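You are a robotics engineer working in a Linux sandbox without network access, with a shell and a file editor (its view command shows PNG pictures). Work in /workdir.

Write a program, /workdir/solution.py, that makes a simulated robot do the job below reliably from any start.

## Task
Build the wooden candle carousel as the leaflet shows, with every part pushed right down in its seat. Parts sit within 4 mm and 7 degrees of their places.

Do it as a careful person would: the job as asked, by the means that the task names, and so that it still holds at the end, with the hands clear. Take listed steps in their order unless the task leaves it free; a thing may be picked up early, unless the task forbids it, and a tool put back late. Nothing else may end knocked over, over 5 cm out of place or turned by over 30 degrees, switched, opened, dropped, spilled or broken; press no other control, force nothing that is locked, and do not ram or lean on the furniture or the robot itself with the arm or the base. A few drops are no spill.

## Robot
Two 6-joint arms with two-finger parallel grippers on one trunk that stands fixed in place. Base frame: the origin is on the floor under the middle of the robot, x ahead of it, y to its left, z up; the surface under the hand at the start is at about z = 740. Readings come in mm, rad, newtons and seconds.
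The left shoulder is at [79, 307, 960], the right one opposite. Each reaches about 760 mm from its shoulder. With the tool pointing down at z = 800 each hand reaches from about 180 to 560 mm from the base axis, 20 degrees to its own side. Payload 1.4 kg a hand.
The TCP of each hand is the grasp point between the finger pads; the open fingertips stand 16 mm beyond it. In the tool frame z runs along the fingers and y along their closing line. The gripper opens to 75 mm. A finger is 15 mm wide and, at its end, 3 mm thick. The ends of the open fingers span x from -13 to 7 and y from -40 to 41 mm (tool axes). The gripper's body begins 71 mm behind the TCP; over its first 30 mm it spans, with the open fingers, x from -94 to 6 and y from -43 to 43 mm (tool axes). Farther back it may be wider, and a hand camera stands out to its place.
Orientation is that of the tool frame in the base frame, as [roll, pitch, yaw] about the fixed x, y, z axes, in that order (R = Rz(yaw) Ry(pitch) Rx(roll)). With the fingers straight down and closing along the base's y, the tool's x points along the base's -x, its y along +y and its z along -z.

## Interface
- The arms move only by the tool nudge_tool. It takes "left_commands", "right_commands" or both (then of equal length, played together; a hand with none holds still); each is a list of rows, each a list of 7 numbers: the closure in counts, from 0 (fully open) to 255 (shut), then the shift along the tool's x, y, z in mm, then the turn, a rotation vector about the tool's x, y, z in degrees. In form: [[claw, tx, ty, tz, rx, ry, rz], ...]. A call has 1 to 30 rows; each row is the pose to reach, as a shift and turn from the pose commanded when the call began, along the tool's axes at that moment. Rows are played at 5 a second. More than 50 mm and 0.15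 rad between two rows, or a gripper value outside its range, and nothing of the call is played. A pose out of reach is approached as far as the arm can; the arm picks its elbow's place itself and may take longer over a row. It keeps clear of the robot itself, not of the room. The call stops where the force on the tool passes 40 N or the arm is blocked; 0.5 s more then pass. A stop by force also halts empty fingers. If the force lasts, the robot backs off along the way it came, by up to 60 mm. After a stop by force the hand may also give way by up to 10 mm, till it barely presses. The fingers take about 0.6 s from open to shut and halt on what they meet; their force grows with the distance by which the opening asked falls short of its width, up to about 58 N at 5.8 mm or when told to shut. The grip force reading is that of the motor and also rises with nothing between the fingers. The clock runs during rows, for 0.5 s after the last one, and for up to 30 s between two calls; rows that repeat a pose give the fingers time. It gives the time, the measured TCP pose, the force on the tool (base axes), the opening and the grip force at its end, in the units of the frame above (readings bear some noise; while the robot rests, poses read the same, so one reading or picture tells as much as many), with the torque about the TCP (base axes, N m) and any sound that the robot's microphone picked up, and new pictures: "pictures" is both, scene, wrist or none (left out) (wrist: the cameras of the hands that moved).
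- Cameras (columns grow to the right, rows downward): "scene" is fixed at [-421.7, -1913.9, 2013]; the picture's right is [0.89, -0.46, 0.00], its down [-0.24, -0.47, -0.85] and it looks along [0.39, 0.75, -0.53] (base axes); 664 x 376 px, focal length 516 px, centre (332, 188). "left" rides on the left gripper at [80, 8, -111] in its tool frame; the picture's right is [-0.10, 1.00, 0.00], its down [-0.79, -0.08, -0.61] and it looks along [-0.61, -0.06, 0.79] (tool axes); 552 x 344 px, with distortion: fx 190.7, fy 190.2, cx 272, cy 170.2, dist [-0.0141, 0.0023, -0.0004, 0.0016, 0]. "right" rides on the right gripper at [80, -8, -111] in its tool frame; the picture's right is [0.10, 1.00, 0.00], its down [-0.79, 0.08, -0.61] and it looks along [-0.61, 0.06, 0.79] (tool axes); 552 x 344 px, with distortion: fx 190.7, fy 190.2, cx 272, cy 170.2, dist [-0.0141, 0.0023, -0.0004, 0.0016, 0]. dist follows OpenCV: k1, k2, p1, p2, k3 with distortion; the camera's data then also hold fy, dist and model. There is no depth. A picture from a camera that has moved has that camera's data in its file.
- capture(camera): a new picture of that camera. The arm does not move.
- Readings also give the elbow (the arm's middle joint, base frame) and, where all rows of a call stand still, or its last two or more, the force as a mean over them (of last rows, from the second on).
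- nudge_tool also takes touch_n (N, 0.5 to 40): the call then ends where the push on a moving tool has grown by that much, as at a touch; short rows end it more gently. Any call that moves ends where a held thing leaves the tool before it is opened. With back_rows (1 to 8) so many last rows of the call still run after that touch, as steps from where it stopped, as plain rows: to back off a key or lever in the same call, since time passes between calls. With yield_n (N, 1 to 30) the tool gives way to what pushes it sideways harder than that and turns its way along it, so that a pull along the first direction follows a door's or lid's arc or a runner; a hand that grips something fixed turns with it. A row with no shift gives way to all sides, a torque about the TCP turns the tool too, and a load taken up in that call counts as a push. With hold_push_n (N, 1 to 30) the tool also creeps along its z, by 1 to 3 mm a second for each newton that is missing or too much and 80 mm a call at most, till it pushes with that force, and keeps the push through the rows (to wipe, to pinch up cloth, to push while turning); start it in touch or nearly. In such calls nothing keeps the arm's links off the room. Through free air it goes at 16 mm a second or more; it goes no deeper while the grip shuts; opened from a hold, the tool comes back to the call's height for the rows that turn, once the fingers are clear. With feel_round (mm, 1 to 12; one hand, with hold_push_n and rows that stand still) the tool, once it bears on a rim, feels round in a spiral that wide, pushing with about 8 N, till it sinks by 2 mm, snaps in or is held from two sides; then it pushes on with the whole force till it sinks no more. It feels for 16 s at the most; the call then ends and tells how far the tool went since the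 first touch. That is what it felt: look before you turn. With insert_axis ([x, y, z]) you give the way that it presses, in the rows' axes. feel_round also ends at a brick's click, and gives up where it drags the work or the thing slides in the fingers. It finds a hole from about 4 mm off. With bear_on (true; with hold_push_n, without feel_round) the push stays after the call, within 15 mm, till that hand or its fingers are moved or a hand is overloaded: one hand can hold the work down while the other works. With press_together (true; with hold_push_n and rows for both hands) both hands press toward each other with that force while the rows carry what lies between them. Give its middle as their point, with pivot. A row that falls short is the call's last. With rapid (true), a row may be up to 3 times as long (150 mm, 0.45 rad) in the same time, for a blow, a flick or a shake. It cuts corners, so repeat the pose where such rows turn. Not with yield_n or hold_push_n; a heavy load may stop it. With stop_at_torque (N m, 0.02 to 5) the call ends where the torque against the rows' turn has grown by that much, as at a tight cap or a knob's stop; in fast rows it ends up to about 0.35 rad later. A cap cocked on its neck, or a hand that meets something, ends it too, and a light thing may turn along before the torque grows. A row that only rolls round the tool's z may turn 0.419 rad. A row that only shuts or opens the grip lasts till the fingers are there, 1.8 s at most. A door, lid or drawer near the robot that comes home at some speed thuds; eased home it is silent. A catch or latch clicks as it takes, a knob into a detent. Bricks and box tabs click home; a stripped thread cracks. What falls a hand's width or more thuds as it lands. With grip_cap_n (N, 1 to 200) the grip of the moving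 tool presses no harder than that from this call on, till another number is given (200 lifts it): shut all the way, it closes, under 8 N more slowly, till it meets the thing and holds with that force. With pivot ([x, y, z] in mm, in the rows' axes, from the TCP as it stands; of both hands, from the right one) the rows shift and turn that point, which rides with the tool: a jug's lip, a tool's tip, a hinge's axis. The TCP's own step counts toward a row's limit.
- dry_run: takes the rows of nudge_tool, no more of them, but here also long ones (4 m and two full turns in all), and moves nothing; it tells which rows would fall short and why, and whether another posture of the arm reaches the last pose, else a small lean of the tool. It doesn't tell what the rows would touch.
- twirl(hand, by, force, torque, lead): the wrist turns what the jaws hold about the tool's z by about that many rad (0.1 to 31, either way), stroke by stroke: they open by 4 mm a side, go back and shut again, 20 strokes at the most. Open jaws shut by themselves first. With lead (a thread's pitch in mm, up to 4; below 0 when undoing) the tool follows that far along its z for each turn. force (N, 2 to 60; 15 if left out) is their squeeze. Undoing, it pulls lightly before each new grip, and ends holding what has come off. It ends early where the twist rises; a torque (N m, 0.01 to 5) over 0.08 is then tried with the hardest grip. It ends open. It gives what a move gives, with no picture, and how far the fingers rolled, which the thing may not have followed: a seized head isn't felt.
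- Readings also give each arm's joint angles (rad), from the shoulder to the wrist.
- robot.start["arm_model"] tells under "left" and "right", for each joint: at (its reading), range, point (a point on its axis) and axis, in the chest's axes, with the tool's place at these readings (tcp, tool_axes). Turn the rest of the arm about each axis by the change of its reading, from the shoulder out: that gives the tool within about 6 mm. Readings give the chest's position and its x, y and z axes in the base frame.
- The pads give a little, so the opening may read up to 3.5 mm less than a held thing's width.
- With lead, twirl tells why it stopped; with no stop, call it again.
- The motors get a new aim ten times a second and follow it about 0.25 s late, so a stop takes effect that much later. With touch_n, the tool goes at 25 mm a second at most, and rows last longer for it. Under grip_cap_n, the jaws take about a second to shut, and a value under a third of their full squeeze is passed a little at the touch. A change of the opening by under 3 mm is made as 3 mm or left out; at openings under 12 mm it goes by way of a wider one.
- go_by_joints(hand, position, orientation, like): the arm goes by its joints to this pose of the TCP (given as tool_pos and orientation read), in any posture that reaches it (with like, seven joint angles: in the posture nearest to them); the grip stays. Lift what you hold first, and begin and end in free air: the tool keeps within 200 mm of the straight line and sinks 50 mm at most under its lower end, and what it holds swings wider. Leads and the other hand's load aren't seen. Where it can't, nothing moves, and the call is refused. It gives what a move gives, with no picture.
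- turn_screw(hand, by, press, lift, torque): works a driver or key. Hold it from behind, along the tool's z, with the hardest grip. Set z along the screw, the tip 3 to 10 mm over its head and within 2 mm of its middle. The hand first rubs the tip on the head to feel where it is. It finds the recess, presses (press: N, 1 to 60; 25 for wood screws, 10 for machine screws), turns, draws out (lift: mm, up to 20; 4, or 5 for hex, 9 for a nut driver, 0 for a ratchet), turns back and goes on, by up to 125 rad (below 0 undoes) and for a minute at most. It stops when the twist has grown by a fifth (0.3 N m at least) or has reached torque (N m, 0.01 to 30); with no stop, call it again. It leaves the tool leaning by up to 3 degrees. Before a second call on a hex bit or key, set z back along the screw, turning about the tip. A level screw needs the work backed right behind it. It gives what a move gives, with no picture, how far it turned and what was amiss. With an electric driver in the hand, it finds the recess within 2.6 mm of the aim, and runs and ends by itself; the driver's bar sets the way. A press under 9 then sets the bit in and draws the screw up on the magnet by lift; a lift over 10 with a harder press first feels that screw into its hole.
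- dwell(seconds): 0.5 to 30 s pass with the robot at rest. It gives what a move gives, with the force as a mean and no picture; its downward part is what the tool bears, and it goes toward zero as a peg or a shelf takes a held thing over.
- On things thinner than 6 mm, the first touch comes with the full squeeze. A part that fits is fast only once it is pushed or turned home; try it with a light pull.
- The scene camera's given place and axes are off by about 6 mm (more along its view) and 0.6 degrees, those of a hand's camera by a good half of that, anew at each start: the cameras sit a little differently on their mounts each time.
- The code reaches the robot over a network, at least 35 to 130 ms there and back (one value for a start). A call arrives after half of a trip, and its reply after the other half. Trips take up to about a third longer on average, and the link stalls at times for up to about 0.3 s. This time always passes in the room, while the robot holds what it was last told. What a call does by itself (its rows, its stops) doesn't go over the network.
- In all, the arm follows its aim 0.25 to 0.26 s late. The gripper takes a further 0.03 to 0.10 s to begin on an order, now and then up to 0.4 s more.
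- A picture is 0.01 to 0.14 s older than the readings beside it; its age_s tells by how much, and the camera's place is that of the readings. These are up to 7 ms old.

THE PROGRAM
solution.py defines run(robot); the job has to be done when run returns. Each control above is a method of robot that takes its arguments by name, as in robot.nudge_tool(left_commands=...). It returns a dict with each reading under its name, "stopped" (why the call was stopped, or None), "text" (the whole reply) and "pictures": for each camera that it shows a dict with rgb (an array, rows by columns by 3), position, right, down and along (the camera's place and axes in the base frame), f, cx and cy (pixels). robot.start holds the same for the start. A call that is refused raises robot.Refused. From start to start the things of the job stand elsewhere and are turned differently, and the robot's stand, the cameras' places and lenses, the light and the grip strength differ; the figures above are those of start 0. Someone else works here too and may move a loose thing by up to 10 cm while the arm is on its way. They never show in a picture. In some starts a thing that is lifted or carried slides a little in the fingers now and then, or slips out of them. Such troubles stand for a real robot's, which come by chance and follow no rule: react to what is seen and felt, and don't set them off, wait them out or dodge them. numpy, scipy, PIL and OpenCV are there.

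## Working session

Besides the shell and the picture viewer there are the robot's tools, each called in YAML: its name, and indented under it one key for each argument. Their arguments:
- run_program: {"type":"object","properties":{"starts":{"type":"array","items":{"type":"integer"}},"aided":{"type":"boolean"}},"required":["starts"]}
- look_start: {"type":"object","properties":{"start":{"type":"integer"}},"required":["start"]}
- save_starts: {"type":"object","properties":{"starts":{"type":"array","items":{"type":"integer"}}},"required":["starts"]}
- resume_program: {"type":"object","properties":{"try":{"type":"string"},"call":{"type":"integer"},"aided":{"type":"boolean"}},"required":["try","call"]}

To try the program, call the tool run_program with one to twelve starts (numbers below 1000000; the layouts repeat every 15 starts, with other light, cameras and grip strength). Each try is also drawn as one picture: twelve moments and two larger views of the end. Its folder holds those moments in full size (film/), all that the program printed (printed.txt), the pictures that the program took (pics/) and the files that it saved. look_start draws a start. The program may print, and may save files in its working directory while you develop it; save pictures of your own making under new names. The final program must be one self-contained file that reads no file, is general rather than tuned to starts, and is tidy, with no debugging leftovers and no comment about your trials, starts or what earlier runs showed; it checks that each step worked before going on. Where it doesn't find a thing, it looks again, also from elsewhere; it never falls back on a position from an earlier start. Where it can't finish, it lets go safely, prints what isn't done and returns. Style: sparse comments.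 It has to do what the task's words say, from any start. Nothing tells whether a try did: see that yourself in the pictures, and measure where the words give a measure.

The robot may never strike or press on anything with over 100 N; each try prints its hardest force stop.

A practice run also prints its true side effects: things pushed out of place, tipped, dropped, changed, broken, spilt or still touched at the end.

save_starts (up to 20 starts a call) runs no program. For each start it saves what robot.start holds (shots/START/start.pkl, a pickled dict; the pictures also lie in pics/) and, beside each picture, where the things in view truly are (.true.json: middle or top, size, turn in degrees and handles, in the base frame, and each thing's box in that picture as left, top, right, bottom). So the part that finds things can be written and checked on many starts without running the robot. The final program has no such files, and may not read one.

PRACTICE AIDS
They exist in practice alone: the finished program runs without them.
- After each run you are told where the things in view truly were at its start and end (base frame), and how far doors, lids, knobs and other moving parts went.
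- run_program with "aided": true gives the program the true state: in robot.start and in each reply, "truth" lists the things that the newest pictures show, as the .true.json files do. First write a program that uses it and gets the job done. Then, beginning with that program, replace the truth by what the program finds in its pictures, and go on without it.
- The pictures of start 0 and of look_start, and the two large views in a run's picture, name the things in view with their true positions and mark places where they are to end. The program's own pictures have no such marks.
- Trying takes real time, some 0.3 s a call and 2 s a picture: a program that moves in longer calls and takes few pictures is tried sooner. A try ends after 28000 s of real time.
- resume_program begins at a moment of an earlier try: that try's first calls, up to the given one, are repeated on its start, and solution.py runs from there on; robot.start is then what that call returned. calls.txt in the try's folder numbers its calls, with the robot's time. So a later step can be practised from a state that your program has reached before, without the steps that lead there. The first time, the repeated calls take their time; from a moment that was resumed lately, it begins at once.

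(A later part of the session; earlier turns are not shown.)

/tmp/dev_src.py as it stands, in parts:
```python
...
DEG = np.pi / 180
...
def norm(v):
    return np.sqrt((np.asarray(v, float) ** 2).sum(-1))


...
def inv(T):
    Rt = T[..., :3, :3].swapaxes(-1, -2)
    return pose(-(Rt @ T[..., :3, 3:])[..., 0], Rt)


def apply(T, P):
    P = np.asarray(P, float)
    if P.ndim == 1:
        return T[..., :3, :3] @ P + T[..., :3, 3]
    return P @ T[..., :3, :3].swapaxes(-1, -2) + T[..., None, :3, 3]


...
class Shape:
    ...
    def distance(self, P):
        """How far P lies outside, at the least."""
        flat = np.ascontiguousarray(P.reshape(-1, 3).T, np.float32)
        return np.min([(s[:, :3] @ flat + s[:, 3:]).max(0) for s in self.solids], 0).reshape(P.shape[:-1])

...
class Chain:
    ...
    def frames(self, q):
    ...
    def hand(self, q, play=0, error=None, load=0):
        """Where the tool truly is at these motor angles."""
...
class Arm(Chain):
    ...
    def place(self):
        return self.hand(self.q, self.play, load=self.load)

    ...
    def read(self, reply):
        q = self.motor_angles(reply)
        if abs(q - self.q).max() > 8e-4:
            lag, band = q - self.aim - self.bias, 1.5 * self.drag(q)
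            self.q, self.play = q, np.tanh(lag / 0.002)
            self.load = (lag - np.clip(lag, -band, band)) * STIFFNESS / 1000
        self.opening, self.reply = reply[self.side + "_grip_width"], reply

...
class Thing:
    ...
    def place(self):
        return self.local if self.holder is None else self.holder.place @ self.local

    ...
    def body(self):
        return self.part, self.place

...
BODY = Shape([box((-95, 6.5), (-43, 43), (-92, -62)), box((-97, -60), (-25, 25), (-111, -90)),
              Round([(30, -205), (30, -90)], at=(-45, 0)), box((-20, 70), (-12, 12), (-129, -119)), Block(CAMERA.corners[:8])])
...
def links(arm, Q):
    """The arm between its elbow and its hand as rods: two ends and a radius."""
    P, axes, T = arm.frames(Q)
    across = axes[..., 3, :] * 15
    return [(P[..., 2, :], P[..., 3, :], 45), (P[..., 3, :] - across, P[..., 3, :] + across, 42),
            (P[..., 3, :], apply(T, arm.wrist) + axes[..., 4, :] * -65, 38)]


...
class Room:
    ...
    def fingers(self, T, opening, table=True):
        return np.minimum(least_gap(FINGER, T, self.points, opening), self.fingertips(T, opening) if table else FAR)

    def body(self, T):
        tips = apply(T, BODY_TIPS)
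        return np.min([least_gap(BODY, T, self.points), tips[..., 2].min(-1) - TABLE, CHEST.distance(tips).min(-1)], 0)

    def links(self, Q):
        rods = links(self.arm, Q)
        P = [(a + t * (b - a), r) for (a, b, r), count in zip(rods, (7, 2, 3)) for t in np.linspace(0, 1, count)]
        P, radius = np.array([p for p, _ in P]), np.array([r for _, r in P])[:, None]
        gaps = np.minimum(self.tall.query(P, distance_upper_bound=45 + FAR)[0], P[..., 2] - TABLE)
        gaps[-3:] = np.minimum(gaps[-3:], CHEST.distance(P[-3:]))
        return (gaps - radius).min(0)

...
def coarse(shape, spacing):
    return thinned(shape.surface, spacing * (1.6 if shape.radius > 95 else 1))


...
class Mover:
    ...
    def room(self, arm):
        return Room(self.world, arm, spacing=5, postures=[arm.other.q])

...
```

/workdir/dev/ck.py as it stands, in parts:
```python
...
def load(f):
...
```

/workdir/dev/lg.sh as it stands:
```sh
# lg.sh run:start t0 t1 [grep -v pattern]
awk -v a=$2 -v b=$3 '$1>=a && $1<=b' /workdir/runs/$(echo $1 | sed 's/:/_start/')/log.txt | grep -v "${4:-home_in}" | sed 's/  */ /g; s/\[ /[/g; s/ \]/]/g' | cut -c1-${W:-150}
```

```bash
cd /workdir; W=130 sh dev/lg.sh 036:6 1300 2020 'home_in\|see#\|homed\|  seen\|## ck\|at grasp\|lookout\|sunk\|pressed\|eased' | head -120
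```

```text
1322.4 width 9.0 of 9.5
1324.0 in hand [-0.4 0.2 -0.9 -0.4 0.7 -0.9] 9.0
1324.0 seat vane [488.5 29.3 927.2] 0.2
1345.6 entered? [0.5 0.8 -9.3] [-0.1 1.8 1.1] Fz 0.5 w 9.0
1353.6 look for vane [518.1 -4. 925.1]
1362.1 resync right [-0.1 0.3 -1.8 0.7 -0.4 -0.1] [34.7 30.9 61.6 49.1 99.4 83.1]
1364.1 direct right c2.6 w9 at [18. 0. 16.] tilt 49->32 from [655. -313. 753.] to [471. 26. 927.]
1364.1 grasp vane right c2.6 w9 at [18. 0. 16.] tilt 49->32 from [655. -313. 753.] to [471. 26. 927.]
1368.7 TROUBLE Trouble("the grasp doesn't suit")
1370.6 direct none
1370.6 spun right c1.9 w9 at [9. 0. 14.] tilt 46->53 from [664. -40. 756.] to [494. 58. 926.]
1370.6 grasp hub left c0.6 w18 at [-10. 0. 24.] tilt 86->87 from [478. 47. 913.] to [478. 47. 913.]
1381.8 turned hub 58.44 -0.0
1381.8 look for vane [542.2 52.4 926.3]
1385.5 turned hub -59.59 0.49
1385.5 TROUBLE Trouble('a thing had to be looked for')
1387.6 direct none
1387.6 spun right c1.9 w9 at [9. 0. 14.] tilt 46->53 from [664. -40. 756.] to [494. 58. 926.]
1387.6 grasp hub left c0.6 w18 at [-10. -3. 24.] tilt 86->88 from [477. 47. 913.] to [477. 47. 913.]
1392.4 turned hub 4.58 0.09
1394.3 turned hub -4.58 0.58
1419.9 width 0.0 of 18.0
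1423.7 TROUBLE Trouble('the fingers missed')
1427.1 direct none
1427.1 spun right c1.8 w9 at [9. 0. 14.] tilt 46->53 from [664. -40. 756.] to [482. 67. 926.]
1427.1 grasp hub left c0.4 w18 at [-10. -3. 24.] tilt 87->87 from [477. 45. 912.] to [477. 45. 912.]
1430.5 turned hub 3.44 0.01
1432.3 resync left [-0.2 -0.3 -0.3 1.4 -0.3 0.] [28.3 13.5 147.9 -58.7 87.9 -1.2]
1434.4 turned hub -3.44 0.59
1438.8 resync left [0.1 0.1 0.7 -1.9 0.7 -0.] [28.4 21.3 139.7 -60.8 87.5 -1.]
1454.2 width 0.0 of 18.0
1458.4 TROUBLE Trouble('the fingers missed')
1461.8 direct none
1461.8 spun right c1.9 w9 at [9. 0. 14.] tilt 46->53 from [664. -40. 756.] to [481. 65. 926.]
1461.8 grasp hub left c0.5 w18 at [-10. -3. 24.] tilt 86->86 from [478. 42. 912.] to [478. 42. 912.]
1466.4 turned hub -3.44 0.65
1484.9 width 0.0 of 18.0
1488.8 TROUBLE Trouble('the fingers missed')
1492.2 direct none
1492.2 spun right c2.0 w9 at [9. 0. 14.] tilt 46->53 from [664. -40. 756.] to [482. 65. 927.]
1492.2 grasp hub left c0.5 w18 at [-10. -3. 24.] tilt 86->87 from [481. 41. 912.] to [481. 41. 912.]
1497.3 turned hub -9.17 0.55
1523.2 width 0.0 of 18.0
1527.0 TROUBLE Trouble('the fingers missed')
1530.4 direct right c3.1 w9 at [17. 0. 17.] tilt 46->25 from [656. -315. 754.] to [471. 23. 926.]
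1530.4 grasp vane right c3.1 w9 at [17. 0. 17.] tilt 46->25 from [656. -315. 754.] to [471. 23. 926.]
1535.4 resync left [0.5 0.2 -0.2 -0.2 0.2 1.5] [-41.9 4. 86.2 72.5 89.5 -0.7]
1557.3 width 9.0 of 9.5
1558.9 in hand [0.8 0.9 -0.2 0.7 1.1 0.4] 9.0
1558.9 seat vane [471.4 22.8 925.8] 0.5
1564.3 turned turntable -9.17 0.47
1566.8 resync right [-0.2 1.4 -2.3 1.4 -0.2 -0.5] [36.2 42.4 48.8 63.1 75.8 -18.6]
1601.1 entered? [0.1 -0.2 -8.4] [-2.1 1.8 0.3] Fz -0.3 w 9.0
1609.7 direct right c2.6 w9 at [9. 0. 14.] tilt 46->56 from [664. -40. 756.] to [483. 62. 928.]
1609.7 grasp vane right c2.6 w9 at [9. 0. 14.] tilt 46->56 from [664. -40. 756.] to [483. 62. 928.]
1632.8 width 9.0 of 9.5
1634.4 in hand [-1.6 0.1 -1.3 -0.2 -0.6 -0.1] 9.0
1634.4 seat vane [482.5 62.4 928.4] 0.8
1673.2 entered? [0.3 0.1 -9.1] [-0.9 0.3 -1.3] Fz -0.0 w 9.0
1686.5 direct none
1686.5 spun none
1686.5 fetch right c3.6 w11 at [19. -3. 18.] tilt 14->16 from [453. -441. 766.] to [331. -222. 754.]
1686.5 grasp vane right c3.6 w11 at [19. -3. 18.] tilt 14->16 from [453. -441. 766.] to [331. -222. 754.]
1728.7 width 10.3 of 11.3
1730.4 in hand [-0.9 1.1 3.4 -13.6 2.8 0.5] 9.2
1730.4 set down vane [330.7 -221.7 754.5] -3.8
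1743.7 direct left c0.9 w9 at [9. 0. 14.] tilt 48->54 from [330. -220. 755.] to [501. 32. 928.]
1743.7 grasp vane left c0.9 w9 at [9. 0. 14.] tilt 48->54 from [330. -220. 755.] to [501. 32. 928.]
1768.8 width 9.0 of 9.5
1770.4 in hand [-0.4 0.3 -1.5 -0.1 0.6 -1.8] 9.0
1770.4 seat vane [501.3 31.9 927.6] 0.0
1800.1 entered? [0.4 0.4 -7.5] [0.3 0.5 1.6] Fz -0.0 w 9.0
1809.0 direct none
1809.0 spun none
1809.0 fetch right c3.2 w18 at [3. -8. 12.] tilt 34->34 from [616. -105. 753.] to [566. -161. 754.]
1809.0 grasp vane right c3.2 w18 at [3. -8. 12.] tilt 34->34 from [616. -105. 753.] to [566. -161. 754.]
1839.0 width 14.9 of 17.8
1840.7 in hand [-5.4 -1.4 1.1 5.7 5.9 -18.2] 14.9
1840.7 set down vane [566.3 -161.4 754.5] -4.0
1843.6 resync right [-0.1 0.9 -2. 0.8 0.2 0.1] [9.3 31.2 92.1 19.9 72.1 9.6]
1854.3 direct none
1854.3 spun none
1854.3 fetch right c2.1 w15 at [7. -1. 9.] tilt 25->25 from [561. -161. 753.] to [577. -193. 754.]
1854.3 grasp vane right c2.1 w15 at [7. -1. 9.] tilt 25->25 from [561. -161. 753.] to [577. -193. 754.]
1875.3 width 9.0 of 14.5
1876.9 in hand [1.4 1.1 -13.2 -21.9 -6.2 2.9] 9.0
1876.9 set down vane [567.8 -164. 764.1] 5.3
1888.0 look for vane [627.1 -174.2 746.3]
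1897.3 found 1 0.54 [625.9 -173.7 747.2]
1897.3 TROUBLE Trouble('a thing had to be looked for')
1900.9 direct none
1900.9 spun right c2.3 w9 at [6. 0. 15.] tilt 42->46 from [585. -167. 753.] to [496. 60. 927.]
1900.9 grasp hub right c3.3 w14 at [4. -7. 39.] tilt 63->63 from [482. 42. 912.] to [482. 42. 912.]
1910.0 look for vane [418.1 11.2 924.8]
1921.9 TROUBLE Trouble('a thing had to be looked for')
1924.2 direct none
1924.2 spun right c2.3 w9 at [6. 0. 15.] tilt 42->45 from [585. -167. 753.] to [492. 62. 930.]
1924.2 grasp hub right c3.3 w14 at [4. -7. 39.] tilt 62->63 from [474. 44. 913.] to [474. 44. 913.]
1947.3 width 15.8 of 13.8
1953.0 turned hub 16.04 0.4
1953.0 spun 21 [-2.8 -1.5 1.1 -0.5 -1.2 14.5]
1953.0 direct none
1953.0 spun right c2.3 w9 at [6. 0. 15.] tilt 42->44 from [585. -167. 753.] to [491. 62. 928.]
1953.0 grasp hub right c3.3 w14 at [4. -7. 39.] tilt 63->64 from [476. 41. 912.] to [476. 41. 912.]
1970.8 width 16.6 of 13.8
1976.1 spun 13 [0.6 -0.2 0.2 -0.5 0. 13.4]
1976.1 direct right c5.0 w9 at [6. 0. 15.] tilt 42->48 from [585. -167. 753.] to [488. 57. 928.]
1976.1 spun right c2.3 w9 at [6. 0. 15.] tilt 42->44 from [585. -167. 753.] to [492. 61. 928.]
1976.1 grasp vane right c5.0 w9 at [6. 0. 15.] tilt 42->48 from [585. -167. 753.] to [488. 57. 928.]
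1984.2 REPLY ['the right wrist leant on something, up to 7 N']
1984.2 resync right [-0.7 -1.9 -1.6 -1.1 -0.1 -0.] [28. 66. 46.2 46.3 127.2 17.6]
1985.0 REPLY ['the right wrist leant on something, up to 6 N']
1986.5 REPLY ['the right wrist leant on something, up to 8 N']
1988.4 REPLY ['the right wrist leant on something, up to 7 N']
1988.4 resync right [-0.7 -2.1 -0.4 -1.4 -0.4 0.1] [26.3 69.6 45. 43.5 126.5 15.7]
1990.5 REPLY ['the right wrist leant on something, up to 7 N']
1991.5 REPLY ['the right wrist leant on something, up to 7 N']
1992.5 REPLY ['the right wrist leant on something, up to 6 N']
2012.8 width 9.0 of 9.5
2012.8 TROUBLE Stopped('out of reach')
```

```bash
cd /workdir; cat src/45_room.py; sed -n 1,126p src/10_arm.py
```

```text
# ---------------------------------------------------------------- free room

def ball(centre, radius):
    return Round([(0.6 * radius, -radius), (radius, -0.4 * radius), (radius, 0.4 * radius), (0.6 * radius, radius)]).corners + centre


BODY = Shape([box((-95, 6.5), (-43, 43), (-92, -62)), box((-97, -60), (-25, 25), (-111, -90)),
              Round([(30, -205), (30, -90)], at=(-45, 0)), box((-20, 70), (-12, 12), (-129, -119)), Block(CAMERA.corners[:8])])
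BODY_TIPS = np.concatenate([CAMERA.corners[:8], PALM.corners[:8], ring(30, 20) * 30 + [-45, 0, -205]])
FINGERTIPS = np.array([(6.5, 0, 16), (-5, 0, 16), (-13, 0, 2), (-32, 0, -18)])
CHEST = Shape([box((-60, 160), (-440, 440), (700, 872)), box((-60, 30), (-70, 70), (872, 1400))]
              + [Round([(58, 872), (58, 990), (30, 1025)], at=(60, y)) for y in (-300, 300)])


def links(arm, Q):
    """The arm between its elbow and its hand as rods: two ends and a radius."""
    P, axes, T = arm.frames(Q)
    across = axes[..., 3, :] * 15
    return [(P[..., 2, :], P[..., 3, :], 45), (P[..., 3, :] - across, P[..., 3, :] + across, 42),
            (P[..., 3, :], apply(T, arm.wrist) + axes[..., 4, :] * -65, 38)]


def parked(arm):
    return arm.ik(pose([290, 510 * arm.sign, 1040]) @ aimed(0.7 * arm.sign, 0.3))[0]


def is_parked(arm):
    return norm(arm.q - parked(arm)) < 0.12


@functools.lru_cache(12)
def arm_cloud(arm, posture):
    """Points that lie well around the arm."""
    q = np.array(posture)
    rods = links(arm, q) + [(*arm.frames(q)[0][1:3], 50)] + [(*apply(arm.fk(q), [[x, 0, -120], [0, 0, -20]]), 45) for x in (-60, 70)]
    return thinned(np.concatenate([ball(p, r + 25) for a, b, r in rods for p in between(a, b, 25)]), 20)


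def near_box(P, corners, margin):
    return P[((P > corners.min(0) - margin) & (P < corners.max(0) + margin)).all(1)]


def least_gap(shape, T, P, opening=None):
    """For each place of the shape, the least gap to the points. With opening, of a pair of fingers."""
    least = np.full(len(T), FAR)
    P = near_box(P, T[:, :3, 3], norm(shape.middle) + shape.radius + FAR + OPEN / 2) if len(T) else P
    for k in range(0, len(T), 16):
        some = T[k:k + 16]
        centres = apply(some, shape.middle * [1, opening is None, 1])
        half = 0 if opening is None else np.broadcast_to(opening, len(T))[k:k + 16, None] / 2
        near = near_box(P, centres, shape.radius + FAR + np.max(half))
        if len(near):
            back = inv(some).astype(np.float32)
            X = near @ back[:, :3, :3].swapaxes(1, 2) + back[:, None, :3, 3]
            if opening is not None:
                X[..., 1] = abs(X[..., 1]) - half
            least[k:k + 16] = shape.gap(X).min(1)
    return least


class Room:
    """What an arm has to keep clear of, as points. The other arm is parked, or in each of the given postures."""

    def __init__(self, world, arm, but=(), spacing=2.5, postures=None):
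        self.arm, self.span, self.clutter = arm, world.span, cKDTree(world.clutter)
        bodies = [t.body for t in world.things if t not in but and t.holder is not arm]
        clouds = [arm_cloud(arm.other, tuple(q.round(2))) for q in ([parked(arm.other)] if postures is None else postures)]
        self.points = np.concatenate([apply(T, coarse(shape, spacing)) for shape, T in bodies]
                                     + [world.clutter, *clouds]).astype(np.float32)
        self.tall = cKDTree(thinned(self.points[self.points[:, 2] > TABLE + 15], 12))

    def around(self, centre, radius):
        nearby = copy.copy(self)
        nearby.points = self.points[norm(self.points - centre) < radius]
        return nearby

    @staticmethod
    def fingertips(T, opening):
        """How high the fingers stay over the table."""
        return T[:, 2, 3] + (T[:, 2, :3] @ FINGERTIPS.T).min(-1) - abs(T[:, 2, 1]) * (opening / 2 + 3) - TABLE

    def fingers(self, T, opening, table=True):
        return np.minimum(least_gap(FINGER, T, self.points, opening), self.fingertips(T, opening) if table else FAR)

    def body(self, T):
        tips = apply(T, BODY_TIPS)
        return np.min([least_gap(BODY, T, self.points), tips[..., 2].min(-1) - TABLE, CHEST.distance(tips).min(-1)], 0)

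    def links(self, Q):
        rods = links(self.arm, Q)
        P = [(a + t * (b - a), r) for (a, b, r), count in zip(rods, (7, 2, 3)) for t in np.linspace(0, 1, count)]
        P, radius = np.array([p for p, _ in P]), np.array([r for _, r in P])[:, None]
        gaps = np.minimum(self.tall.query(P, distance_upper_bound=45 + FAR)[0], P[..., 2] - TABLE)
        gaps[-3:] = np.minimum(gaps[-3:], CHEST.distance(P[-3:]))
        return (gaps - radius).min(0)

    def load(self, part, T):
        return np.minimum(least_gap(part, T, self.points), apply(T, part.corners)[..., 2].min(-1) - TABLE)

    def gaps(self, Q, opening, held=None):
        """The least gap of the arm, its hand and what it holds, at each of these motor angles."""
        T = self.arm.hand(Q)
        gaps = [self.fingers(T, opening), self.body(T), self.links(Q)]
        return np.min(gaps + ([self.load(held.part, T @ held.local)] if held else []), 0)

    def way(self, start, goal, opening, held, margin):
        """Corners of a free way between two postures. Near its ends it may be as tight as they are."""
        arm, ends = self.arm, np.array([start, goal])
        tight, spots = self.gaps(ends, opening, held), arm.fk(ends)

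        def free(a, b):
            Q = np.linspace(a, b, int(abs(b - a).max() / 0.03) + 2)
            for some in (Q[3::6], Q):
                if len(some):
                    T = arm.fk(some)
                    away = norm(offset(T[:, None], spots) * [1, 1, 1, 100, 100, 100])
                    need = np.minimum((np.minimum(tight - 2, 6) + 0.006 * margin * np.maximum(away - 30, 0)).min(1), margin)
                    if (T[:, 2, 3] > 1200).any() or (self.gaps(some, opening, held) < need).any():
                        return False
            return True

        if free(start, goal):
            return [start, goal]
        trees = [[start]], [[goal]]
        for k in range(160):
            grown, other = trees[k % 2], trees[1 - k % 2]
            chain = grown[RANDOM.integers(len(grown)) if k > 12 else 0]
            far = arm.fk(chain[-1] + RANDOM.uniform(0, 0.1 + 0.6 * (k > 5)) * (other[0][0] - chain[-1]))
            inward = unit((arm.points[0] - far[:3, 3]) * [1, 1, 0])
            far = moved(far, np.r_[UP * RANDOM.uniform(30, 200) + inward * RANDOM.uniform(0, 120) * (k % 4 > 1), 0, 0, 0]
                        + RANDOM.normal(size=6) * [1, 1, 0, 0.01, 0.01, 0.01] * min(k, 40))
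            q, room = arm.ik(far)
            if room < 0.05 or not free(chain[-1], q):
                continue
            grown.append(chain + [q])
            for rest in sorted(other, key=lambda c: norm(c[-1] - q) + norm(np.diff(c, axis=0)).sum())[:3]:
                if free(q, rest[-1]):
                    corners = grown[-1] + rest[::-1]
                    return shortened(corners[::-1] if k % 2 else corners, free)
        return None


def shortened(corners, free):
    k = 1
    while k < len(corners) - 1:
        if free(corners[k - 1], corners[k + 1]):
            del corners[k]
        else:
            k += 1
    return corners


@functools.cache
def coarse(shape, spacing):
    return thinned(shape.surface, spacing * (1.6 if shape.radius > 95 else 1))

# ---------------------------------------------------------------- arm

JOINTS = [0, 1, 3, 4, 5, 6]
# Errors of an arm: joint zeros, sag per N m, play by last motion, play by load, the arm's mounting,
# link lengths, the camera's mounting, its lens, and what is left over in the present posture.
ZERO, SAG, PLAY, LOAD, STAND, LINK, MOUNT, LENS, REST = (
    slice(a, b) for a, b in itertools.pairwise((0, 6, 12, 18, 24, 30, 33, 39, 42, 48)))
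ERRORS = 48
ERROR_MEAN = np.zeros(ERRORS)
ERROR_MEAN[SAG] = 0, 7e-4, 4e-4, 5e-3, 6e-3, 5e-3
ERROR_MEAN[PLAY] = 2.7e-3, 6e-4, 1e-4, 1e-4, 1.2e-3, 8e-4
ERROR_MEAN[LOAD] = 0, 5e-4, 0, 1e-3, 1e-3, 1e-3
ERROR_SPREAD = np.r_[0.015, 0.012, 0.012, 0.04, 0.04, 0.04, 1e-6, 2e-4, 5e-4, 2e-3, 3e-3, 2e-3, [4e-4] * 6,
                     1e-6, 1e-3, 1e-6, [1e-3] * 3, 4, 4, 4, 0.012, 0.012, 1e-6, [2e-3] * 3,
                     [2.5] * 3, [0.004] * 3, 0.006, 0.6, 0.6, [0.3] * 3, [1.2e-3] * 3]


class Chain:
    """Kinematics of one arm, with the errors between its motors and its hand."""

    def __init__(self, start, side):
        model, chest = start["arm_model"][side], np.array(start["chest position"])
        self.side, self.sign = side, 1 if side == "left" else -1
        self.at = np.array(model["at"])[JOINTS]
        self.low, self.high = np.array(model["range"])[JOINTS].T
        self.points = np.array(model["point"])[JOINTS] + chest
        self.axes = unit(np.array(model["axis"])[JOINTS])
        self.tool = pose(np.array(model["tcp"]) + chest,
                         Rotation.from_matrix(np.array(model["tool_axes"]).T).as_matrix())
        roll = self.tool[:3, 2]
        wrist = self.points[5] + roll * ((self.points[4] - self.points[5]) @ roll)
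        self.wrist = apply(inv(self.tool), wrist)
        self.reach0 = norm((self.points[1] - self.points[0])[:2])
        self.links = norm(np.diff([*self.points[1:4], wrist], axis=0))
        self.plain0 = self.plain_angles(self.tool)[0]
        self.sense = np.sign(np.diag(self.plain_angles(self.fk(self.at + 0.01 * np.eye(6)))[0] - self.plain0))
        along = unit([-0.6095, -0.0600 * self.sign, 0.7906])
        right = unit(np.cross([-0.7868, -0.0770 * self.sign, -0.6123], along))
        self.mount0 = pose([80, 8.2 * self.sign, -111], np.array([right, np.cross(along, right), along]).T)
        self.error, self.cast = ERROR_MEAN.copy(), np.ones(3)

    def frames(self, q):
        q = np.asarray(q, float)
        R = rotation((q - self.at)[..., None] * self.axes)
        steps = pose(self.points - (R @ self.points[..., None])[..., 0], R)
        for j in range(1, 6):
            steps[..., j, :, :] = steps[..., j - 1, :, :] @ steps[..., j, :, :]
        points = (steps[..., :3, :3] @ self.points[..., None])[..., 0] + steps[..., :3, 3]
        axes = (steps[..., :3, :3] @ self.axes[..., None])[..., 0]
        return points, axes, steps[..., 5, :, :] @ self.tool

    def fk(self, q):
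        return self.frames(q)[2]

    def jacobian(self, q, point=None):
        points, axes, T = self.frames(q)
        return np.c_[np.cross(axes, (T[:3, 3] if point is None else point) - points), axes].T

    def plain_angles(self, T):
        w = apply(T, self.wrist) - [*self.points[0, :2], self.points[1, 2]]
        azimuth = np.arctan2(w[..., 1], w[..., 0])
        R = rotation(np.multiply.outer(-azimuth, UP)) @ T[..., :3, :3]
        pitch = np.arctan2(R[..., 0, 2], -R[..., 2, 2])
        a, b, c = self.links
        r = np.hypot(w[..., 0], w[..., 1]) - self.reach0 - c * np.sin(pitch)
        z = w[..., 2] + c * np.cos(pitch)
        bend = (r * r + z * z - a * a - b * b) / (2 * a * b)
        elbow = np.arccos(np.clip(bend, -1, 1))
        upper = np.arctan2(z, r) + np.arctan2(b * np.sin(elbow), a + b * np.cos(elbow))
        angles = [azimuth, upper, elbow, pitch - upper + elbow, np.arcsin(np.clip(R[..., 1, 2], -1, 1)),
                  np.arctan2(R[..., 1, 0], R[..., 1, 1])]
        return np.stack(angles, -1), bend

    def ik(self, T):
        """Joint angles, and the least room (rad) that they leave to a limit; below 0 is out of reach."""
        angles, bend = self.plain_angles(T)
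        q = self.at + self.sense * (angles - self.plain0)
        room = np.minimum(q - self.low, self.high - q).min(-1)
        straightest = 0.4 + abs(self.error[ZERO][3])
        return q, np.minimum(room, 0.5 * (angles[..., 2] - straightest) - np.maximum(bend - 1, 0))

    def weight_torque(self, q):
        P, axes, T = self.frames(q)
        masses = [(P[..., 1, :] + P[..., 2, :]) / 2, (P[..., 2, :] + P[..., 3, :]) / 2,
                  (P[..., 3, :] + P[..., 4, :]) / 2, P[..., 5, :], apply(T, [-35.0, 0, -100])]
        torque = 0
        for k, (centre, kg) in enumerate(zip(masses, (1.3, 1.0, 0.45, 0.4, 0.8))):
            moment = (np.cross(centre[..., None, :] - P, -UP) * axes).sum(-1)
            torque = torque + 9.81e-3 * kg * moment * (np.arange(6) <= k + 1)
        return torque

    def hand(self, q, play=0, error=None, load=0):
        """Where the tool truly is at these motor angles."""
        e = self.error if error is None else error
        torque = self.weight_torque(q) + load
        P, _, T = self.frames(q + e[..., ZERO] + e[..., SAG] * torque + e[..., PLAY] * play
                              + e[..., LOAD] * np.tanh(torque / 0.1))
        T = shifted(T, (np.diff(P[..., 1:5, :], axis=-2) * e[..., LINK, None]).sum(-2))
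        stand = pose(self.points[0])
        return moved(moved(stand, e[..., STAND]) @ inv(stand) @ T, e[..., REST])

    def mount(self, error=None):
        return moved(self.mount0, (self.error if error is None else error)[..., MOUNT])

    def solve(self, T, rounds=1):
        """Motor angles that truly bring the tool to T, and their room."""
        q, room = self.ik(T)
        for _ in range(rounds):
            q, room = self.ik(T @ inv(self.hand(q)) @ self.fk(q))
        return q, room

    def error_jacobian(self, q, play, camera):
        e = self.error + np.r_[np.zeros((1, ERRORS)), 1e-5 * np.eye(ERRORS)]
        T = self.hand(q, play, e) @ (self.mount(e) if camera else np.eye(4))
        return offset(T[1:], T[0]).T / 1e-5

    def motor_angles(self, reading):
        """Joint readings, refined by the finer reading of the tool's place."""
        q = np.array(reading[self.side + "_joint angles"])[JOINTS]
        T = pose(reading[self.side + "_tool_pos"],
                 Rotation.from_euler("xyz", reading[self.side + "_orientation"]).as_matrix())
        w = np.r_[[1 / 0.08] * 3, [1 / 4e-4] * 3]
        J = self.jacobian(q) * w[:, None]
        return q + np.linalg.solve(J.T @ J + np.eye(6) / 4e-4 ** 2, J.T @ (w * offset(T, self.fk(q))))
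```

```bash
cd /workdir; W=170 sh dev/lg.sh 036:6 1975 2020 'xxx' ; grep -h REPLY runs/036_start*/log.txt | sed 's/^ *[0-9.]* //; s/[0-9]\+ N/N/' | sort | uniq -c | sort -rn | head; grep -c REPLY runs/036_start*/log.txt; ls runs/036_start6/film
```

```text
1976.1 see#217 v339 spin 0.69 hub 0.50 vane 0.78 vane 0.25 vane 0.34
1976.1 spun 13 [0.6 -0.2 0.2 -0.5 0. 13.4]
1976.1 ## ck 41 cpu 275 real 3897 rss 217 347
1976.1 direct right c5.0 w9 at [6. 0. 15.] tilt 42->48 from [585. -167. 753.] to [488. 57. 928.]
1976.1 spun right c2.3 w9 at [6. 0. 15.] tilt 42->44 from [585. -167. 753.] to [492. 61. 928.]
1976.1 grasp vane right c5.0 w9 at [6. 0. 15.] tilt 42->48 from [585. -167. 753.] to [488. 57. 928.]
1982.7 see#218 v340 boar 0.59 vane 0.55
1984.2 REPLY ['the right wrist leant on something, up to 7 N']
1984.2 resync right [-0.7 -1.9 -1.6 -1.1 -0.1 -0.] [28. 66. 46.2 46.3 127.2 17.6]
1985.0 REPLY ['the right wrist leant on something, up to 6 N']
1986.5 REPLY ['the right wrist leant on something, up to 8 N']
1986.5 see#219 v341 boar 0.65 vane 0.51
1988.4 REPLY ['the right wrist leant on something, up to 7 N']
1988.4 resync right [-0.7 -2.1 -0.4 -1.4 -0.4 0.1] [26.3 69.6 45. 43.5 126.5 15.7]
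1990.5 REPLY ['the right wrist leant on something, up to 7 N']
1991.5 REPLY ['the right wrist leant on something, up to 7 N']
1992.5 REPLY ['the right wrist leant on something, up to 6 N']
1999.7 home_in 8 [0. -0. -0.7 0. -1.8 0.] -0.19
2010.7 home_in 8 [0. -0. 1.2 0. -0.8 0.] -1.02
2010.7 at grasp [0.3 0.9 1.2 -0.8 1.6 0.7]
2012.8 width 9.0 of 9.5
2012.8 TROUBLE Stopped('out of reach')
2012.8 ## ck 42 cpu 275 real 4019 rss 189 347
2012.8 END cpu 275
      7 REPLY ['the right wrist leant on something, up to N']
      3 REPLY ['stopped in row 9 (right hand): the held thing left the tool; the commanded pose is now the measured one']
      3 REPLY ['stopped in row 5 (left hand): the held thing left the tool; the commanded pose is now the measured one']
      1 REPLY ['stopped in row 8 (right hand): the held thing left the tool; the commanded pose is now the measured one']
      1 REPLY ['stopped in row 8 (left hand): the held thing left the tool; the commanded pose is now the measured one']
      1 REPLY ['stopped in row 7 (right hand): the held thing left the tool; the commanded pose is now the measured one']
      1 REPLY ['stopped in row 5 (right hand): the held thing left the tool; the commanded pose is now the measured one']
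      1 REPLY ['stopped in row 4 (right hand): the held thing left the tool; the commanded pose is now the measured one']
      1 REPLY ['stopped in row 3 (left hand): the held thing left the tool; the commanded pose is now the measured one']
      1 REPLY ['stopped in row 2 (left hand): the held thing left the tool; the commanded pose is now the measured one']
runs/036_start10/log.txt:1
runs/036_start11/log.txt:0
runs/036_start12/log.txt:0
runs/036_start13/log.txt:5
runs/036_start14/log.txt:3
runs/036_start2/log.txt:4
runs/036_start3/log.txt:1
runs/036_start4/log.txt:1
runs/036_start5/log.txt:0
runs/036_start6/log.txt:7
runs/036_start8/log.txt:0
runs/036_start9/log.txt:1
00_0s.png
01_48s.png
02_129s.png
03_206s.png
04_321s.png
05_490s.png
06_676s.png
07_891s.png
08_1105s.png
09_1368s.png
10_1684s.png
11_2013s.png
```

```bash
cd /workdir; export OMP_NUM_THREADS=1 OPENBLAS_NUM_THREADS=1; cat > /tmp/a.py <<'E'
exec(open('/workdir/dev/ck.py').read())
j=load('/workdir/runs/036_start6/v0341.pkl'); a=j.a; room=j.room(a); Q=a.q[None]; T=a.hand(Q)
print(a.side,a.q/DEG,T[0,:3,3],'fing',room.fingers(T,a.opening),'body',room.body(T),'links',room.links(Q))
P,ax,_=a.frames(a.q); print(P, apply(T[0],a.wrist))
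for t in j.world.things:
    pts=apply(t.place,coarse(t.part,3)); d=[]
    for A,B,r in links(a,a.q):
        s=np.linspace(A,B,30); d.append(cKDTree(pts).query(s)[0].min()-r)
    b=BODY.distance(apply(inv(T[0]),pts)).min()
    if min(min(d),b)<50: print(t.part.name,t.seat,t.middle,np.array(d),round(b,1), apply(inv(T[0]),pts[BODY.distance(apply(inv(T[0]),pts)).argmin()]))
E
python3 /tmp/a.py | cat; python3 -c "
import cv2
im=cv2.imread('/workdir/runs/036_start6/film/11_2013s.png'); print(im.shape); cv2.imwrite('/workdir/v/a.png',im)"; ls runs/036_start6/*.png
```

```text
right [ 27.9  66.2  47.1  46.7 127.2  18. ] [ 589.5 -145.7  809.1] fing [22.2] body [27.6] links [33.4]
[[  59.9 -300.1  919.1]
 [  77.5 -290.7  960. ]
 [ 291.1 -177.7 1066.6]
 [ 511.   -61.3 1024.8]
 [ 566.2  -32.2  968.9]
 [ 551.9  -63.9  928.9]] [543.5 -63.  952.7]
pillar 1 [468.5 -33.3 821. ] [93.  91.8 93.8] 27.7 [  62.1   49.7 -152.2]
crossbar 0 [476.4  43.8 886.2] [92.7 92.5 90.8] 27.3 [  48.6   39.2 -156.3]
vane 1 [540.4  34.4 926.1] [81.7 75.4 30.8] 56.7 [ -40.4   87.1 -202.1]
(400, 640, 3)
runs/036_start6/film.png
```

View /workdir/v/a.png

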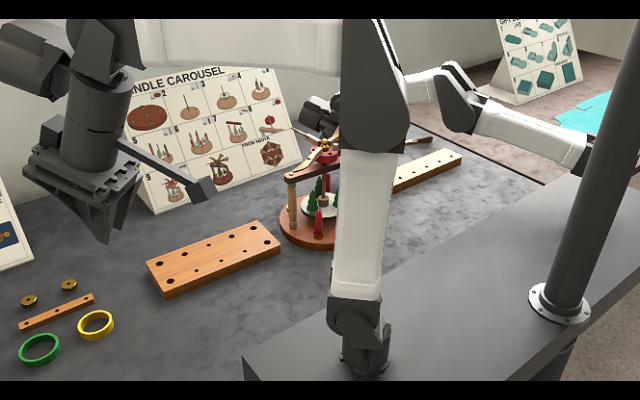

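```bash
cd /workdir; export OMP_NUM_THREADS=1 OPENBLAS_NUM_THREADS=1; cat > dev/tr.py <<'E'
# tr.py run:start names v1 v2 ...: estimate against truth
exec(open('/workdir/dev/ck.py').read().split("if __name__")[0])
r,s=sys.argv[1].split(':'); names=sys.argv[2].split(',')
for n in sys.argv[3:]:
    f=f'/workdir/runs/{r}_start{s}/v{int(n):04d}.pkl'; j=load(f); tr=pickle.load(open(f,'rb'))[3]
    print('v',n,j.a.side,'t',pickle.load(open(f,'rb'))[0]['time'])
    for t in j.world.things:
        if t.part.name in names:
            c=apply(t.place,t.part.corners); c=t.middle
            x=min([x for x in tr if t.part.name in x['name']],key=lambda x:norm(np.array(x['centre'])-c),default=None)
            print('  ',t.part.name,t.seat,c,'yaw %.0f tilt %.0f'%(np.arctan2(*t.place[1::-1,0])/DEG,np.arccos(min(t.place[2,2],1))/DEG),x and (np.array(x['centre'])-c,x['yaw'],x['tilt']))
E
python3 dev/tr.py 036:6 vane,hub,spindle 330 336 339 341 | sed 's/array//g; s/  */ /g'; cat runs/036_start6/printed.txt | tail -5; ls runs/036_start6 | grep -v '^[shv][0-9]\|^ck'
```

```text
v 330 right t 1897.3
 spindle 0 [483.8 44.5 839.6] yaw -147 tilt 1 (([-11.8, 14.5, -0.6]), 132.0, 2)
 hub 0 [481.8 40.9 931.8] yaw -89 tilt 3 (([-7.8, 15.1, -0.8]), 144.0, 5)
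 vane 3 [481. 105.9 931.4] yaw 91 tilt 1 (([-33. , 9.1, 1.6]), 113.0, 1)
 vane 0 [426.1 8.6 925.3] yaw -150 tilt 6 (([ 8.9, -3.6, 1.7]), -127.0, 6)
 vane 5 [428.3 4.3 924.3] yaw -145 tilt 8 (([6.7, 0.7, 2.7]), -127.0, 6)
 vane None [ 627.1 -174.2 746.3] yaw -14 tilt 32 (([-6.1, 22.2, 0.7]), -11.0, 32)
 vane 1 [538. 9.5 926.7] yaw -29 tilt 4 (([-1. , 39.5, -1.7]), -6.0, 7)
 vane None [ 601.3 -412.1 750.4] yaw -129 tilt 84 (([ 2.7, 21.1, 0.6]), -126.0, 86)
v 336 right t 1953.0
 spindle 0 [469.6 40.4 839.9] yaw -171 tilt 5 (([-6.6, 19.6, -0.9]), 125.0, 1)
 hub 0 [474.3 42.9 930.2] yaw -72 tilt 3 (([-12.3, 15.1, 0.8]), 135.0, 4)
 vane 3 [453.9 104.8 929.1] yaw 109 tilt 1 (([-7.9, 16.2, 3.9]), 105.0, 1)
 vane 0 [435.3 -4.1 925.2] yaw -129 tilt 3 (([-18.3, 17.1, 0.8]), -135.0, 6)
 vane 5 [432.5 -6.2 922.8] yaw -131 tilt 8 (([-15.5, 19.2, 3.2]), -135.0, 6)
 vane None [ 626.6 -174.9 746.3] yaw -12 tilt 32 (([-5.6, 22.9, 0.7]), -11.0, 32)
 vane 1 [537.6 30.2 926.2] yaw -11 tilt 5 (([-13.6, 11.8, 0.8]), -15.0, 5)
 vane None [ 601.2 -412. 750.4] yaw -129 tilt 84 (([ 2.8, 21. , 0.6]), -126.0, 86)
v 339 right t 1976.1
 spindle 0 [472.3 39.2 837.9] yaw -176 tilt 4 (([-9.3, 20.8, 1.1]), 127.0, 1)
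 hub 0 [474.9 39.3 931.1] yaw -66 tilt 4 (([-10.9, 18.7, -0.1]), 147.0, 3)
 vane 3 [449.3 99.2 931. ] yaw 114 tilt 1 (([-15.3, 16.8, 1. ]), 117.0, 0)
 vane 0 [440.8 -8.4 925.4] yaw -124 tilt 2 (([-11.8, 12.4, 1.6]), -123.0, 5)
 vane 5 [438. -9.5 924.7] yaw -129 tilt 6 (([-9. , 13.5, 2.3]), -123.0, 5)
 vane None [ 626.6 -174.9 746.3] yaw -12 tilt 32 (([-5.6, 22.9, 0.7]), -11.0, 32)
 vane 1 [539. 32.4 926.6] yaw -6 tilt 6 (([-11. , 23.6, 0.4]), -2.0, 5)
 vane None [ 601.2 -412. 750.4] yaw -129 tilt 84 (([ 2.8, 21. , 0.6]), -126.0, 86)
v 341 right t 1986.5
 spindle 0 [474.2 39.7 837. ] yaw -173 tilt 3 (([-11.2, 20.3, 2. ]), 128.0, 0)
 hub 0 [476.3 39.6 931.3] yaw -65 tilt 4 (([-13.3, 20.4, -0.3]), 147.0, 3)
 vane 3 [449.3 98.9 931.3] yaw 115 tilt 1 (([-16.3, 18.1, 0.7]), 117.0, 1)
 vane 0 [443.4 -9. 926.1] yaw -123 tilt 2 (([-15.4, 14. , -0.1]), -123.0, 6)
 vane 5 [440.7 -10.3 925.3] yaw -128 tilt 6 (([-12.7, 15.3, 0.7]), -123.0, 6)
 vane None [ 626.6 -174.4 746. ] yaw -12 tilt 33 (([-5.6, 22.4, 1. ]), -11.0, 32)
 vane 1 [540.4 34.4 926.1] yaw -4 tilt 6 (([-13.4, 22.6, 0.9]), -2.0, 5)
 vane None [ 601.2 -412. 750.4] yaw -129 tilt 84 (([ 2.8, 21. , 0.6]), -126.0, 86)
stopped by file
calls.txt
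film
film.png
log.txt
pics
printed.txt
sends.txt
solution.py
start.pkl
```

```bash
cd /workdir; export OMP_NUM_THREADS=1 OPENBLAS_NUM_THREADS=1; cat > /tmp/a.py <<'E'
import pickle,glob,numpy as np,sys
np.set_printoptions(suppress=True,precision=0,linewidth=200)
for s in sys.argv[1:]:
    last=None
    for f in sorted(glob.glob('/workdir/runs/036_start%s/v*.pkl'%s)):
        D,_,_,tr=pickle.load(open(f,'rb')); T=D['things']
        hub=[d for n,h,d in T if n=='hub' and d['seat'] is not None]
        if not hub: continue
        base=[d for n,h,d in T if n=='base'][0]['local']; H=base@hub[0]['local']
        row=[(d['seat'],round(np.degrees(np.arctan2(*(H@d['local'])[1::-1,0])))) for n,h,d in T if n=='vane' and d['seat'] is not None]
        hy=round(np.degrees(np.arctan2(*H[1::-1,0])))
        true=sorted(round(x['yaw']) for x in tr if 'vane' in x['name'] and x['centre'][2]>915 and x['tilt']<15)
        if last is None or len(row)!=len(last[0]) or any(abs(a[1]-b[1])>5 or a[0]!=b[0] for a,b in zip(row,last[0])) or abs(hy-last[1])>5:
            print(s,f[-7:-4],D['time'],'hub',hy,row,'true',true); last=row,hy
E
python3 /tmp/a.py 6 | cat
```

```text
6 239 1299.0 hub -53 [] true []
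6 253 1353.6 hub -52 [(0, -52)] true [-49]
6 258 1385.5 hub 7 [(0, 7)] true [-49]
6 259 1392.4 hub -51 [(0, -51)] true [-49]
6 267 1541.2 hub -64 [(0, -64)] true [-87]
6 271 1573.4 hub -65 [(0, -90)] true [-123, -87]
6 273 1585.8 hub -89 [(0, -119)] true [-147, -87]
6 281 1609.7 hub -90 [(0, -119), (5, -149)] true [-147, -87]
6 293 1673.2 hub -89 [(0, -146), (5, -149)] true [-146, -86, 93]
6 299 1686.5 hub -86 [(3, 94), (0, -147), (5, -146)] true [-145, -85, 95]
6 318 1809.0 hub -88 [(3, 92), (0, -149), (5, -144), (1, -28)] true [-147, -87, -27, 93]
6 332 1910.0 hub -94 [(3, 87), (0, -154), (5, -149), (1, -33)] true [-152, -91, -31, 88]
6 336 1953.0 hub -72 [(3, 109), (0, -129), (5, -131), (1, -11)] true [-135, -75, -15, 105]
6 337 1956.3 hub -78 [(3, 103), (0, -135), (5, -137), (1, -17)] true [-135, -75, -15, 105]
6 339 1976.1 hub -66 [(3, 114), (0, -124), (5, -129), (1, -6)] true [-123, -63, -2, 117]
```

```bash
cd /workdir; W=130 sh dev/lg.sh 036:12 930 1760 'home_in\|see#\|homed\|  seen\|## ck\|at grasp\|lookout\|sunk\|pressed\|eased\|entered\|resync\|grasp ' | head -120
```

```text
 933.5 touch [0.6 -0.3 0.1] [0.7 0.8 0.3] Fz 3.6 w 12.6
 935.1 slid [0.2 0.1 -2.1] [-0.1 0. -0.] Fz -1.5 w 12.6
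 971.4 width 9.0 of 17.8
 973.0 in hand [20.3 8.8 6.4 -60.1 88.2 12.9] 9.0
 973.0 TROUBLE Trouble('no place to set it down')
 975.1 TROUBLE Trouble('no place to set it down')
 977.3 set down vane [291.8 99. 757.1] 39.7
 991.8 look for vane [242.2 87.6 751.4]
 991.8 found 0 0.63 [271.6 110.7 748.3]
 991.8 TROUBLE Trouble('a thing had to be looked for')
 994.9 direct right c2.5 w24 at [26. 0. 19.] tilt 23->22 from [556. -472. 739.] to [324. -181. 881.]
1018.3 width 23.0 of 24.0
1019.9 in hand [1.6 0.2 0.3 1.2 -0.9 0.5] 23.0
1019.9 seat crossbar [324.1 -180.6 880.6] 0.4
1084.1 direct left c1.5 w18 at [-5. 5. 34.] tilt 38->38 from [640. 145. 740.] to [324. -181. 912.]
1110.6 width 16.6 of 18.0
1112.2 in hand [-0.3 0.5 -0.1 -0.4 -0.1 -0.1] 16.6
1112.2 seat hub [323.6 -180.9 912.1] 0.0
1147.6 direct none
1147.6 spun none
1147.6 fetch right c5.6 w14 at [21. -12. 9.] tilt 13->32 from [298. -598. 747.] to [308. -543. 758.]
1177.7 width 12.2 of 13.8
1179.3 in hand [0.6 1.1 -1.6 12. -0.5 1.6] 12.2
1179.3 set down vane [307.6 -542.9 758.5] -3.7
1196.1 look for vane [286.3 -579.1 746.4]
1196.1 found 0 0.47 [286.5 -579.5 745.8]
1205.3 found 1 0.48 [286.5 -578.4 746.7]
1210.4 found 2 0.47 [286.4 -578.3 746.8]
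1210.4 TROUBLE Trouble('a thing had to be looked for')
1214.4 direct right c1.2 w9 at [12. 0. 16.] tilt 32->29 from [307. -541. 754.] to [338. -163. 928.]
1231.9 width 9.1 of 9.5
1233.5 in hand [0.2 -0.1 -1.6 0.5 -0.8 0.1] 9.1
1233.5 seat vane [338.1 -163.2 928.3] 0.0
1265.4 direct none
1265.4 spun none
1265.4 fetch right c2.7 w16 at [20. -6. 13.] tilt 7->19 from [297. -412. 753.] to [255. -425. 754.]
1298.9 width 15.0 of 15.7
1300.5 in hand [-1.3 -1.6 0.6 2.3 -0.1 2.2] 15.0
1300.5 set down vane [255.2 -424.7 754.5] -4.0
1313.8 direct right c1.2 w9 at [12. 0. 16.] tilt 33->29 from [253. -422. 754.] to [345. -184. 928.]
1317.8 look for vane [284.4 -450.9 746.9]
1317.8 found 0 0.49 [361.5 -386.3 768.1]
1322.1 found 1 0.53 [285. -452.1 747.6]
1322.1 TROUBLE Trouble('a thing had to be looked for')
1325.9 direct right c1.1 w9 at [9. 0. 13.] tilt 34->29 from [253. -422. 755.] to [345. -184. 928.]
1330.6 look for vane [283.9 -451.1 747.7]
1330.6 found 0 0.65 [213.8 -438.8 751.6]
1330.6 TROUBLE Trouble('a thing had to be looked for')
1333.8 direct none
1333.8 spun none
1333.8 fetch right c5.9 w16 at [16. -11. 7.] tilt 30->39 from [400. -650. 746.] to [486. -343. 758.]
1341.3 look for vane [435.7 -673.4 752.3]
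1341.3 found 0 0.47 [434.7 -672.4 753.8]
1348.0 TROUBLE Trouble('a thing had to be looked for')
1349.8 direct none
1349.8 spun none
1349.8 fetch right c2.2 w15 at [17. -1. 9.] tilt 25->25 from [266. 69. 755.] to [320. 113. 754.]
1377.6 width 9.0 of 14.5
1379.2 in hand [-3.5 1.5 -3.7 -29.3 2.7 2.8] 9.0
1379.2 set down vane [293.6 141.3 760.1] 4.0
1391.4 direct right c1.5 w9 at [10. 0. 15.] tilt 42->44 from [294. 138. 756.] to [345. -184. 928.]
1404.3 width 9.0 of 9.5
1405.9 in hand [-0.8 -0. 0.7 -0. -1. 0.4] 9.0
1405.9 seat vane [344.9 -183.5 927.8] 0.3
1438.5 direct none
1438.5 spun none
1438.5 fetch right c4.0 w18 at [7. -10. 11.] tilt 37->35 from [625. -569. 754.] to [476. -388. 754.]
1457.7 look for vane [608.4 -610.6 747.1]
1457.7 found 0 0.48 [608.6 -611.3 746.5]
1462.1 found 1 0.49 [608.4 -611.4 745.7]
1469.6 TROUBLE Trouble('a thing had to be looked for')
1471.4 direct none
1471.4 spun none
1471.4 fetch right c3.5 w18 at [7. -10. 11.] tilt 33->35 from [642. -434. 754.] to [544. -410. 754.]
1495.7 width 11.8 of 17.9
1497.4 in hand [-3.9 -1.7 0.8 10.5 -0. -6.3] 11.8
1497.4 set down vane [544. -410.1 754.5] -3.8
1509.7 direct none
1509.7 spun none
1509.7 fetch right c7.6 w16 at [16. -11. 5.] tilt 31->50 from [400. -652. 745.] to [481. -348. 762.]
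1533.8 width 12.0 of 16.0
1535.4 in hand [0.6 -0.2 0.5 0.5 15.1 0.6] 12.0
1535.4 set down vane [481.1 -347.8 762.] -3.7
1548.8 direct right c2.4 w9 at [15. 0. 17.] tilt 30->15 from [473. -346. 753.] to [320. -158. 928.]
1565.2 width 9.1 of 9.5
1566.8 in hand [-1.5 -0.6 -1.8 -1.7 0.3 -0.1] 9.1
1566.8 seat vane [320.3 -157.6 928.3] 0.4
1574.3 NOWAY 24 left [276. 508. 1036. 206. -158. 1007.] f [30. 25.9] b [30. 21.7] l [231. 27.1] h None slack [26.9 40.7]
1574.3 NOWAY 10 left [276. 508. 1036. 206. -158. 1007.] f [30. 25.9] b [30. 21.7] l [231. 27.1] h None slack [26.9 40.7]
1602.0 direct none
1602.0 spun none
1602.0 fetch right c5.7 w16 at [18. -12. 7.] tilt 22->40 from [543. -401. 746.] to [486. -363. 758.]
1637.7 width 12.0 of 15.6
1639.3 in hand [-2.2 0.5 -0.6 -0.1 -15.6 2.6] 12.0
1639.3 set down vane [486.1 -363.2 758.5] -3.5
1651.3 direct right c2.8 w9 at [13. 0. 17.] tilt 29->26 from [484. -363. 754.] to [332. -197. 929.]
1675.0 width 9.1 of 9.5
1676.6 in hand [-0.6 -0.8 -1.5 -0.7 0.3 -0.2] 9.1
1676.6 seat vane [332.4 -197.4 929.4] 0.8
1682.0 NOWAY 24 left [275. 509. 1044. 196. -164. 1037.] f [30. 30.] b [30. 29.3] l [233.2 32.4] h None slack [25.8 54.9]
1715.8 direct none
1715.8 spun none
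1715.8 fetch right c4.6 w18 at [8. -11. 12.] tilt 35->33 from [625. -571. 754.] to [502. -381. 754.]
1715.8 NOWAY 24 left [196. -164. 1039. 277. 508. 1037.] f [27.5 30.] b [26.6 30.] l [32.1 232.1] h None slack [54.8 26.8]
1748.1 width 12.0 of 17.9
1749.8 in hand [0.4 0.8 -0.4 29.2 15.5 -0.6] 12.0
1749.8 TROUBLE Trouble("the thing isn't in the hand as it should be")
1749.8 END cpu 277
```

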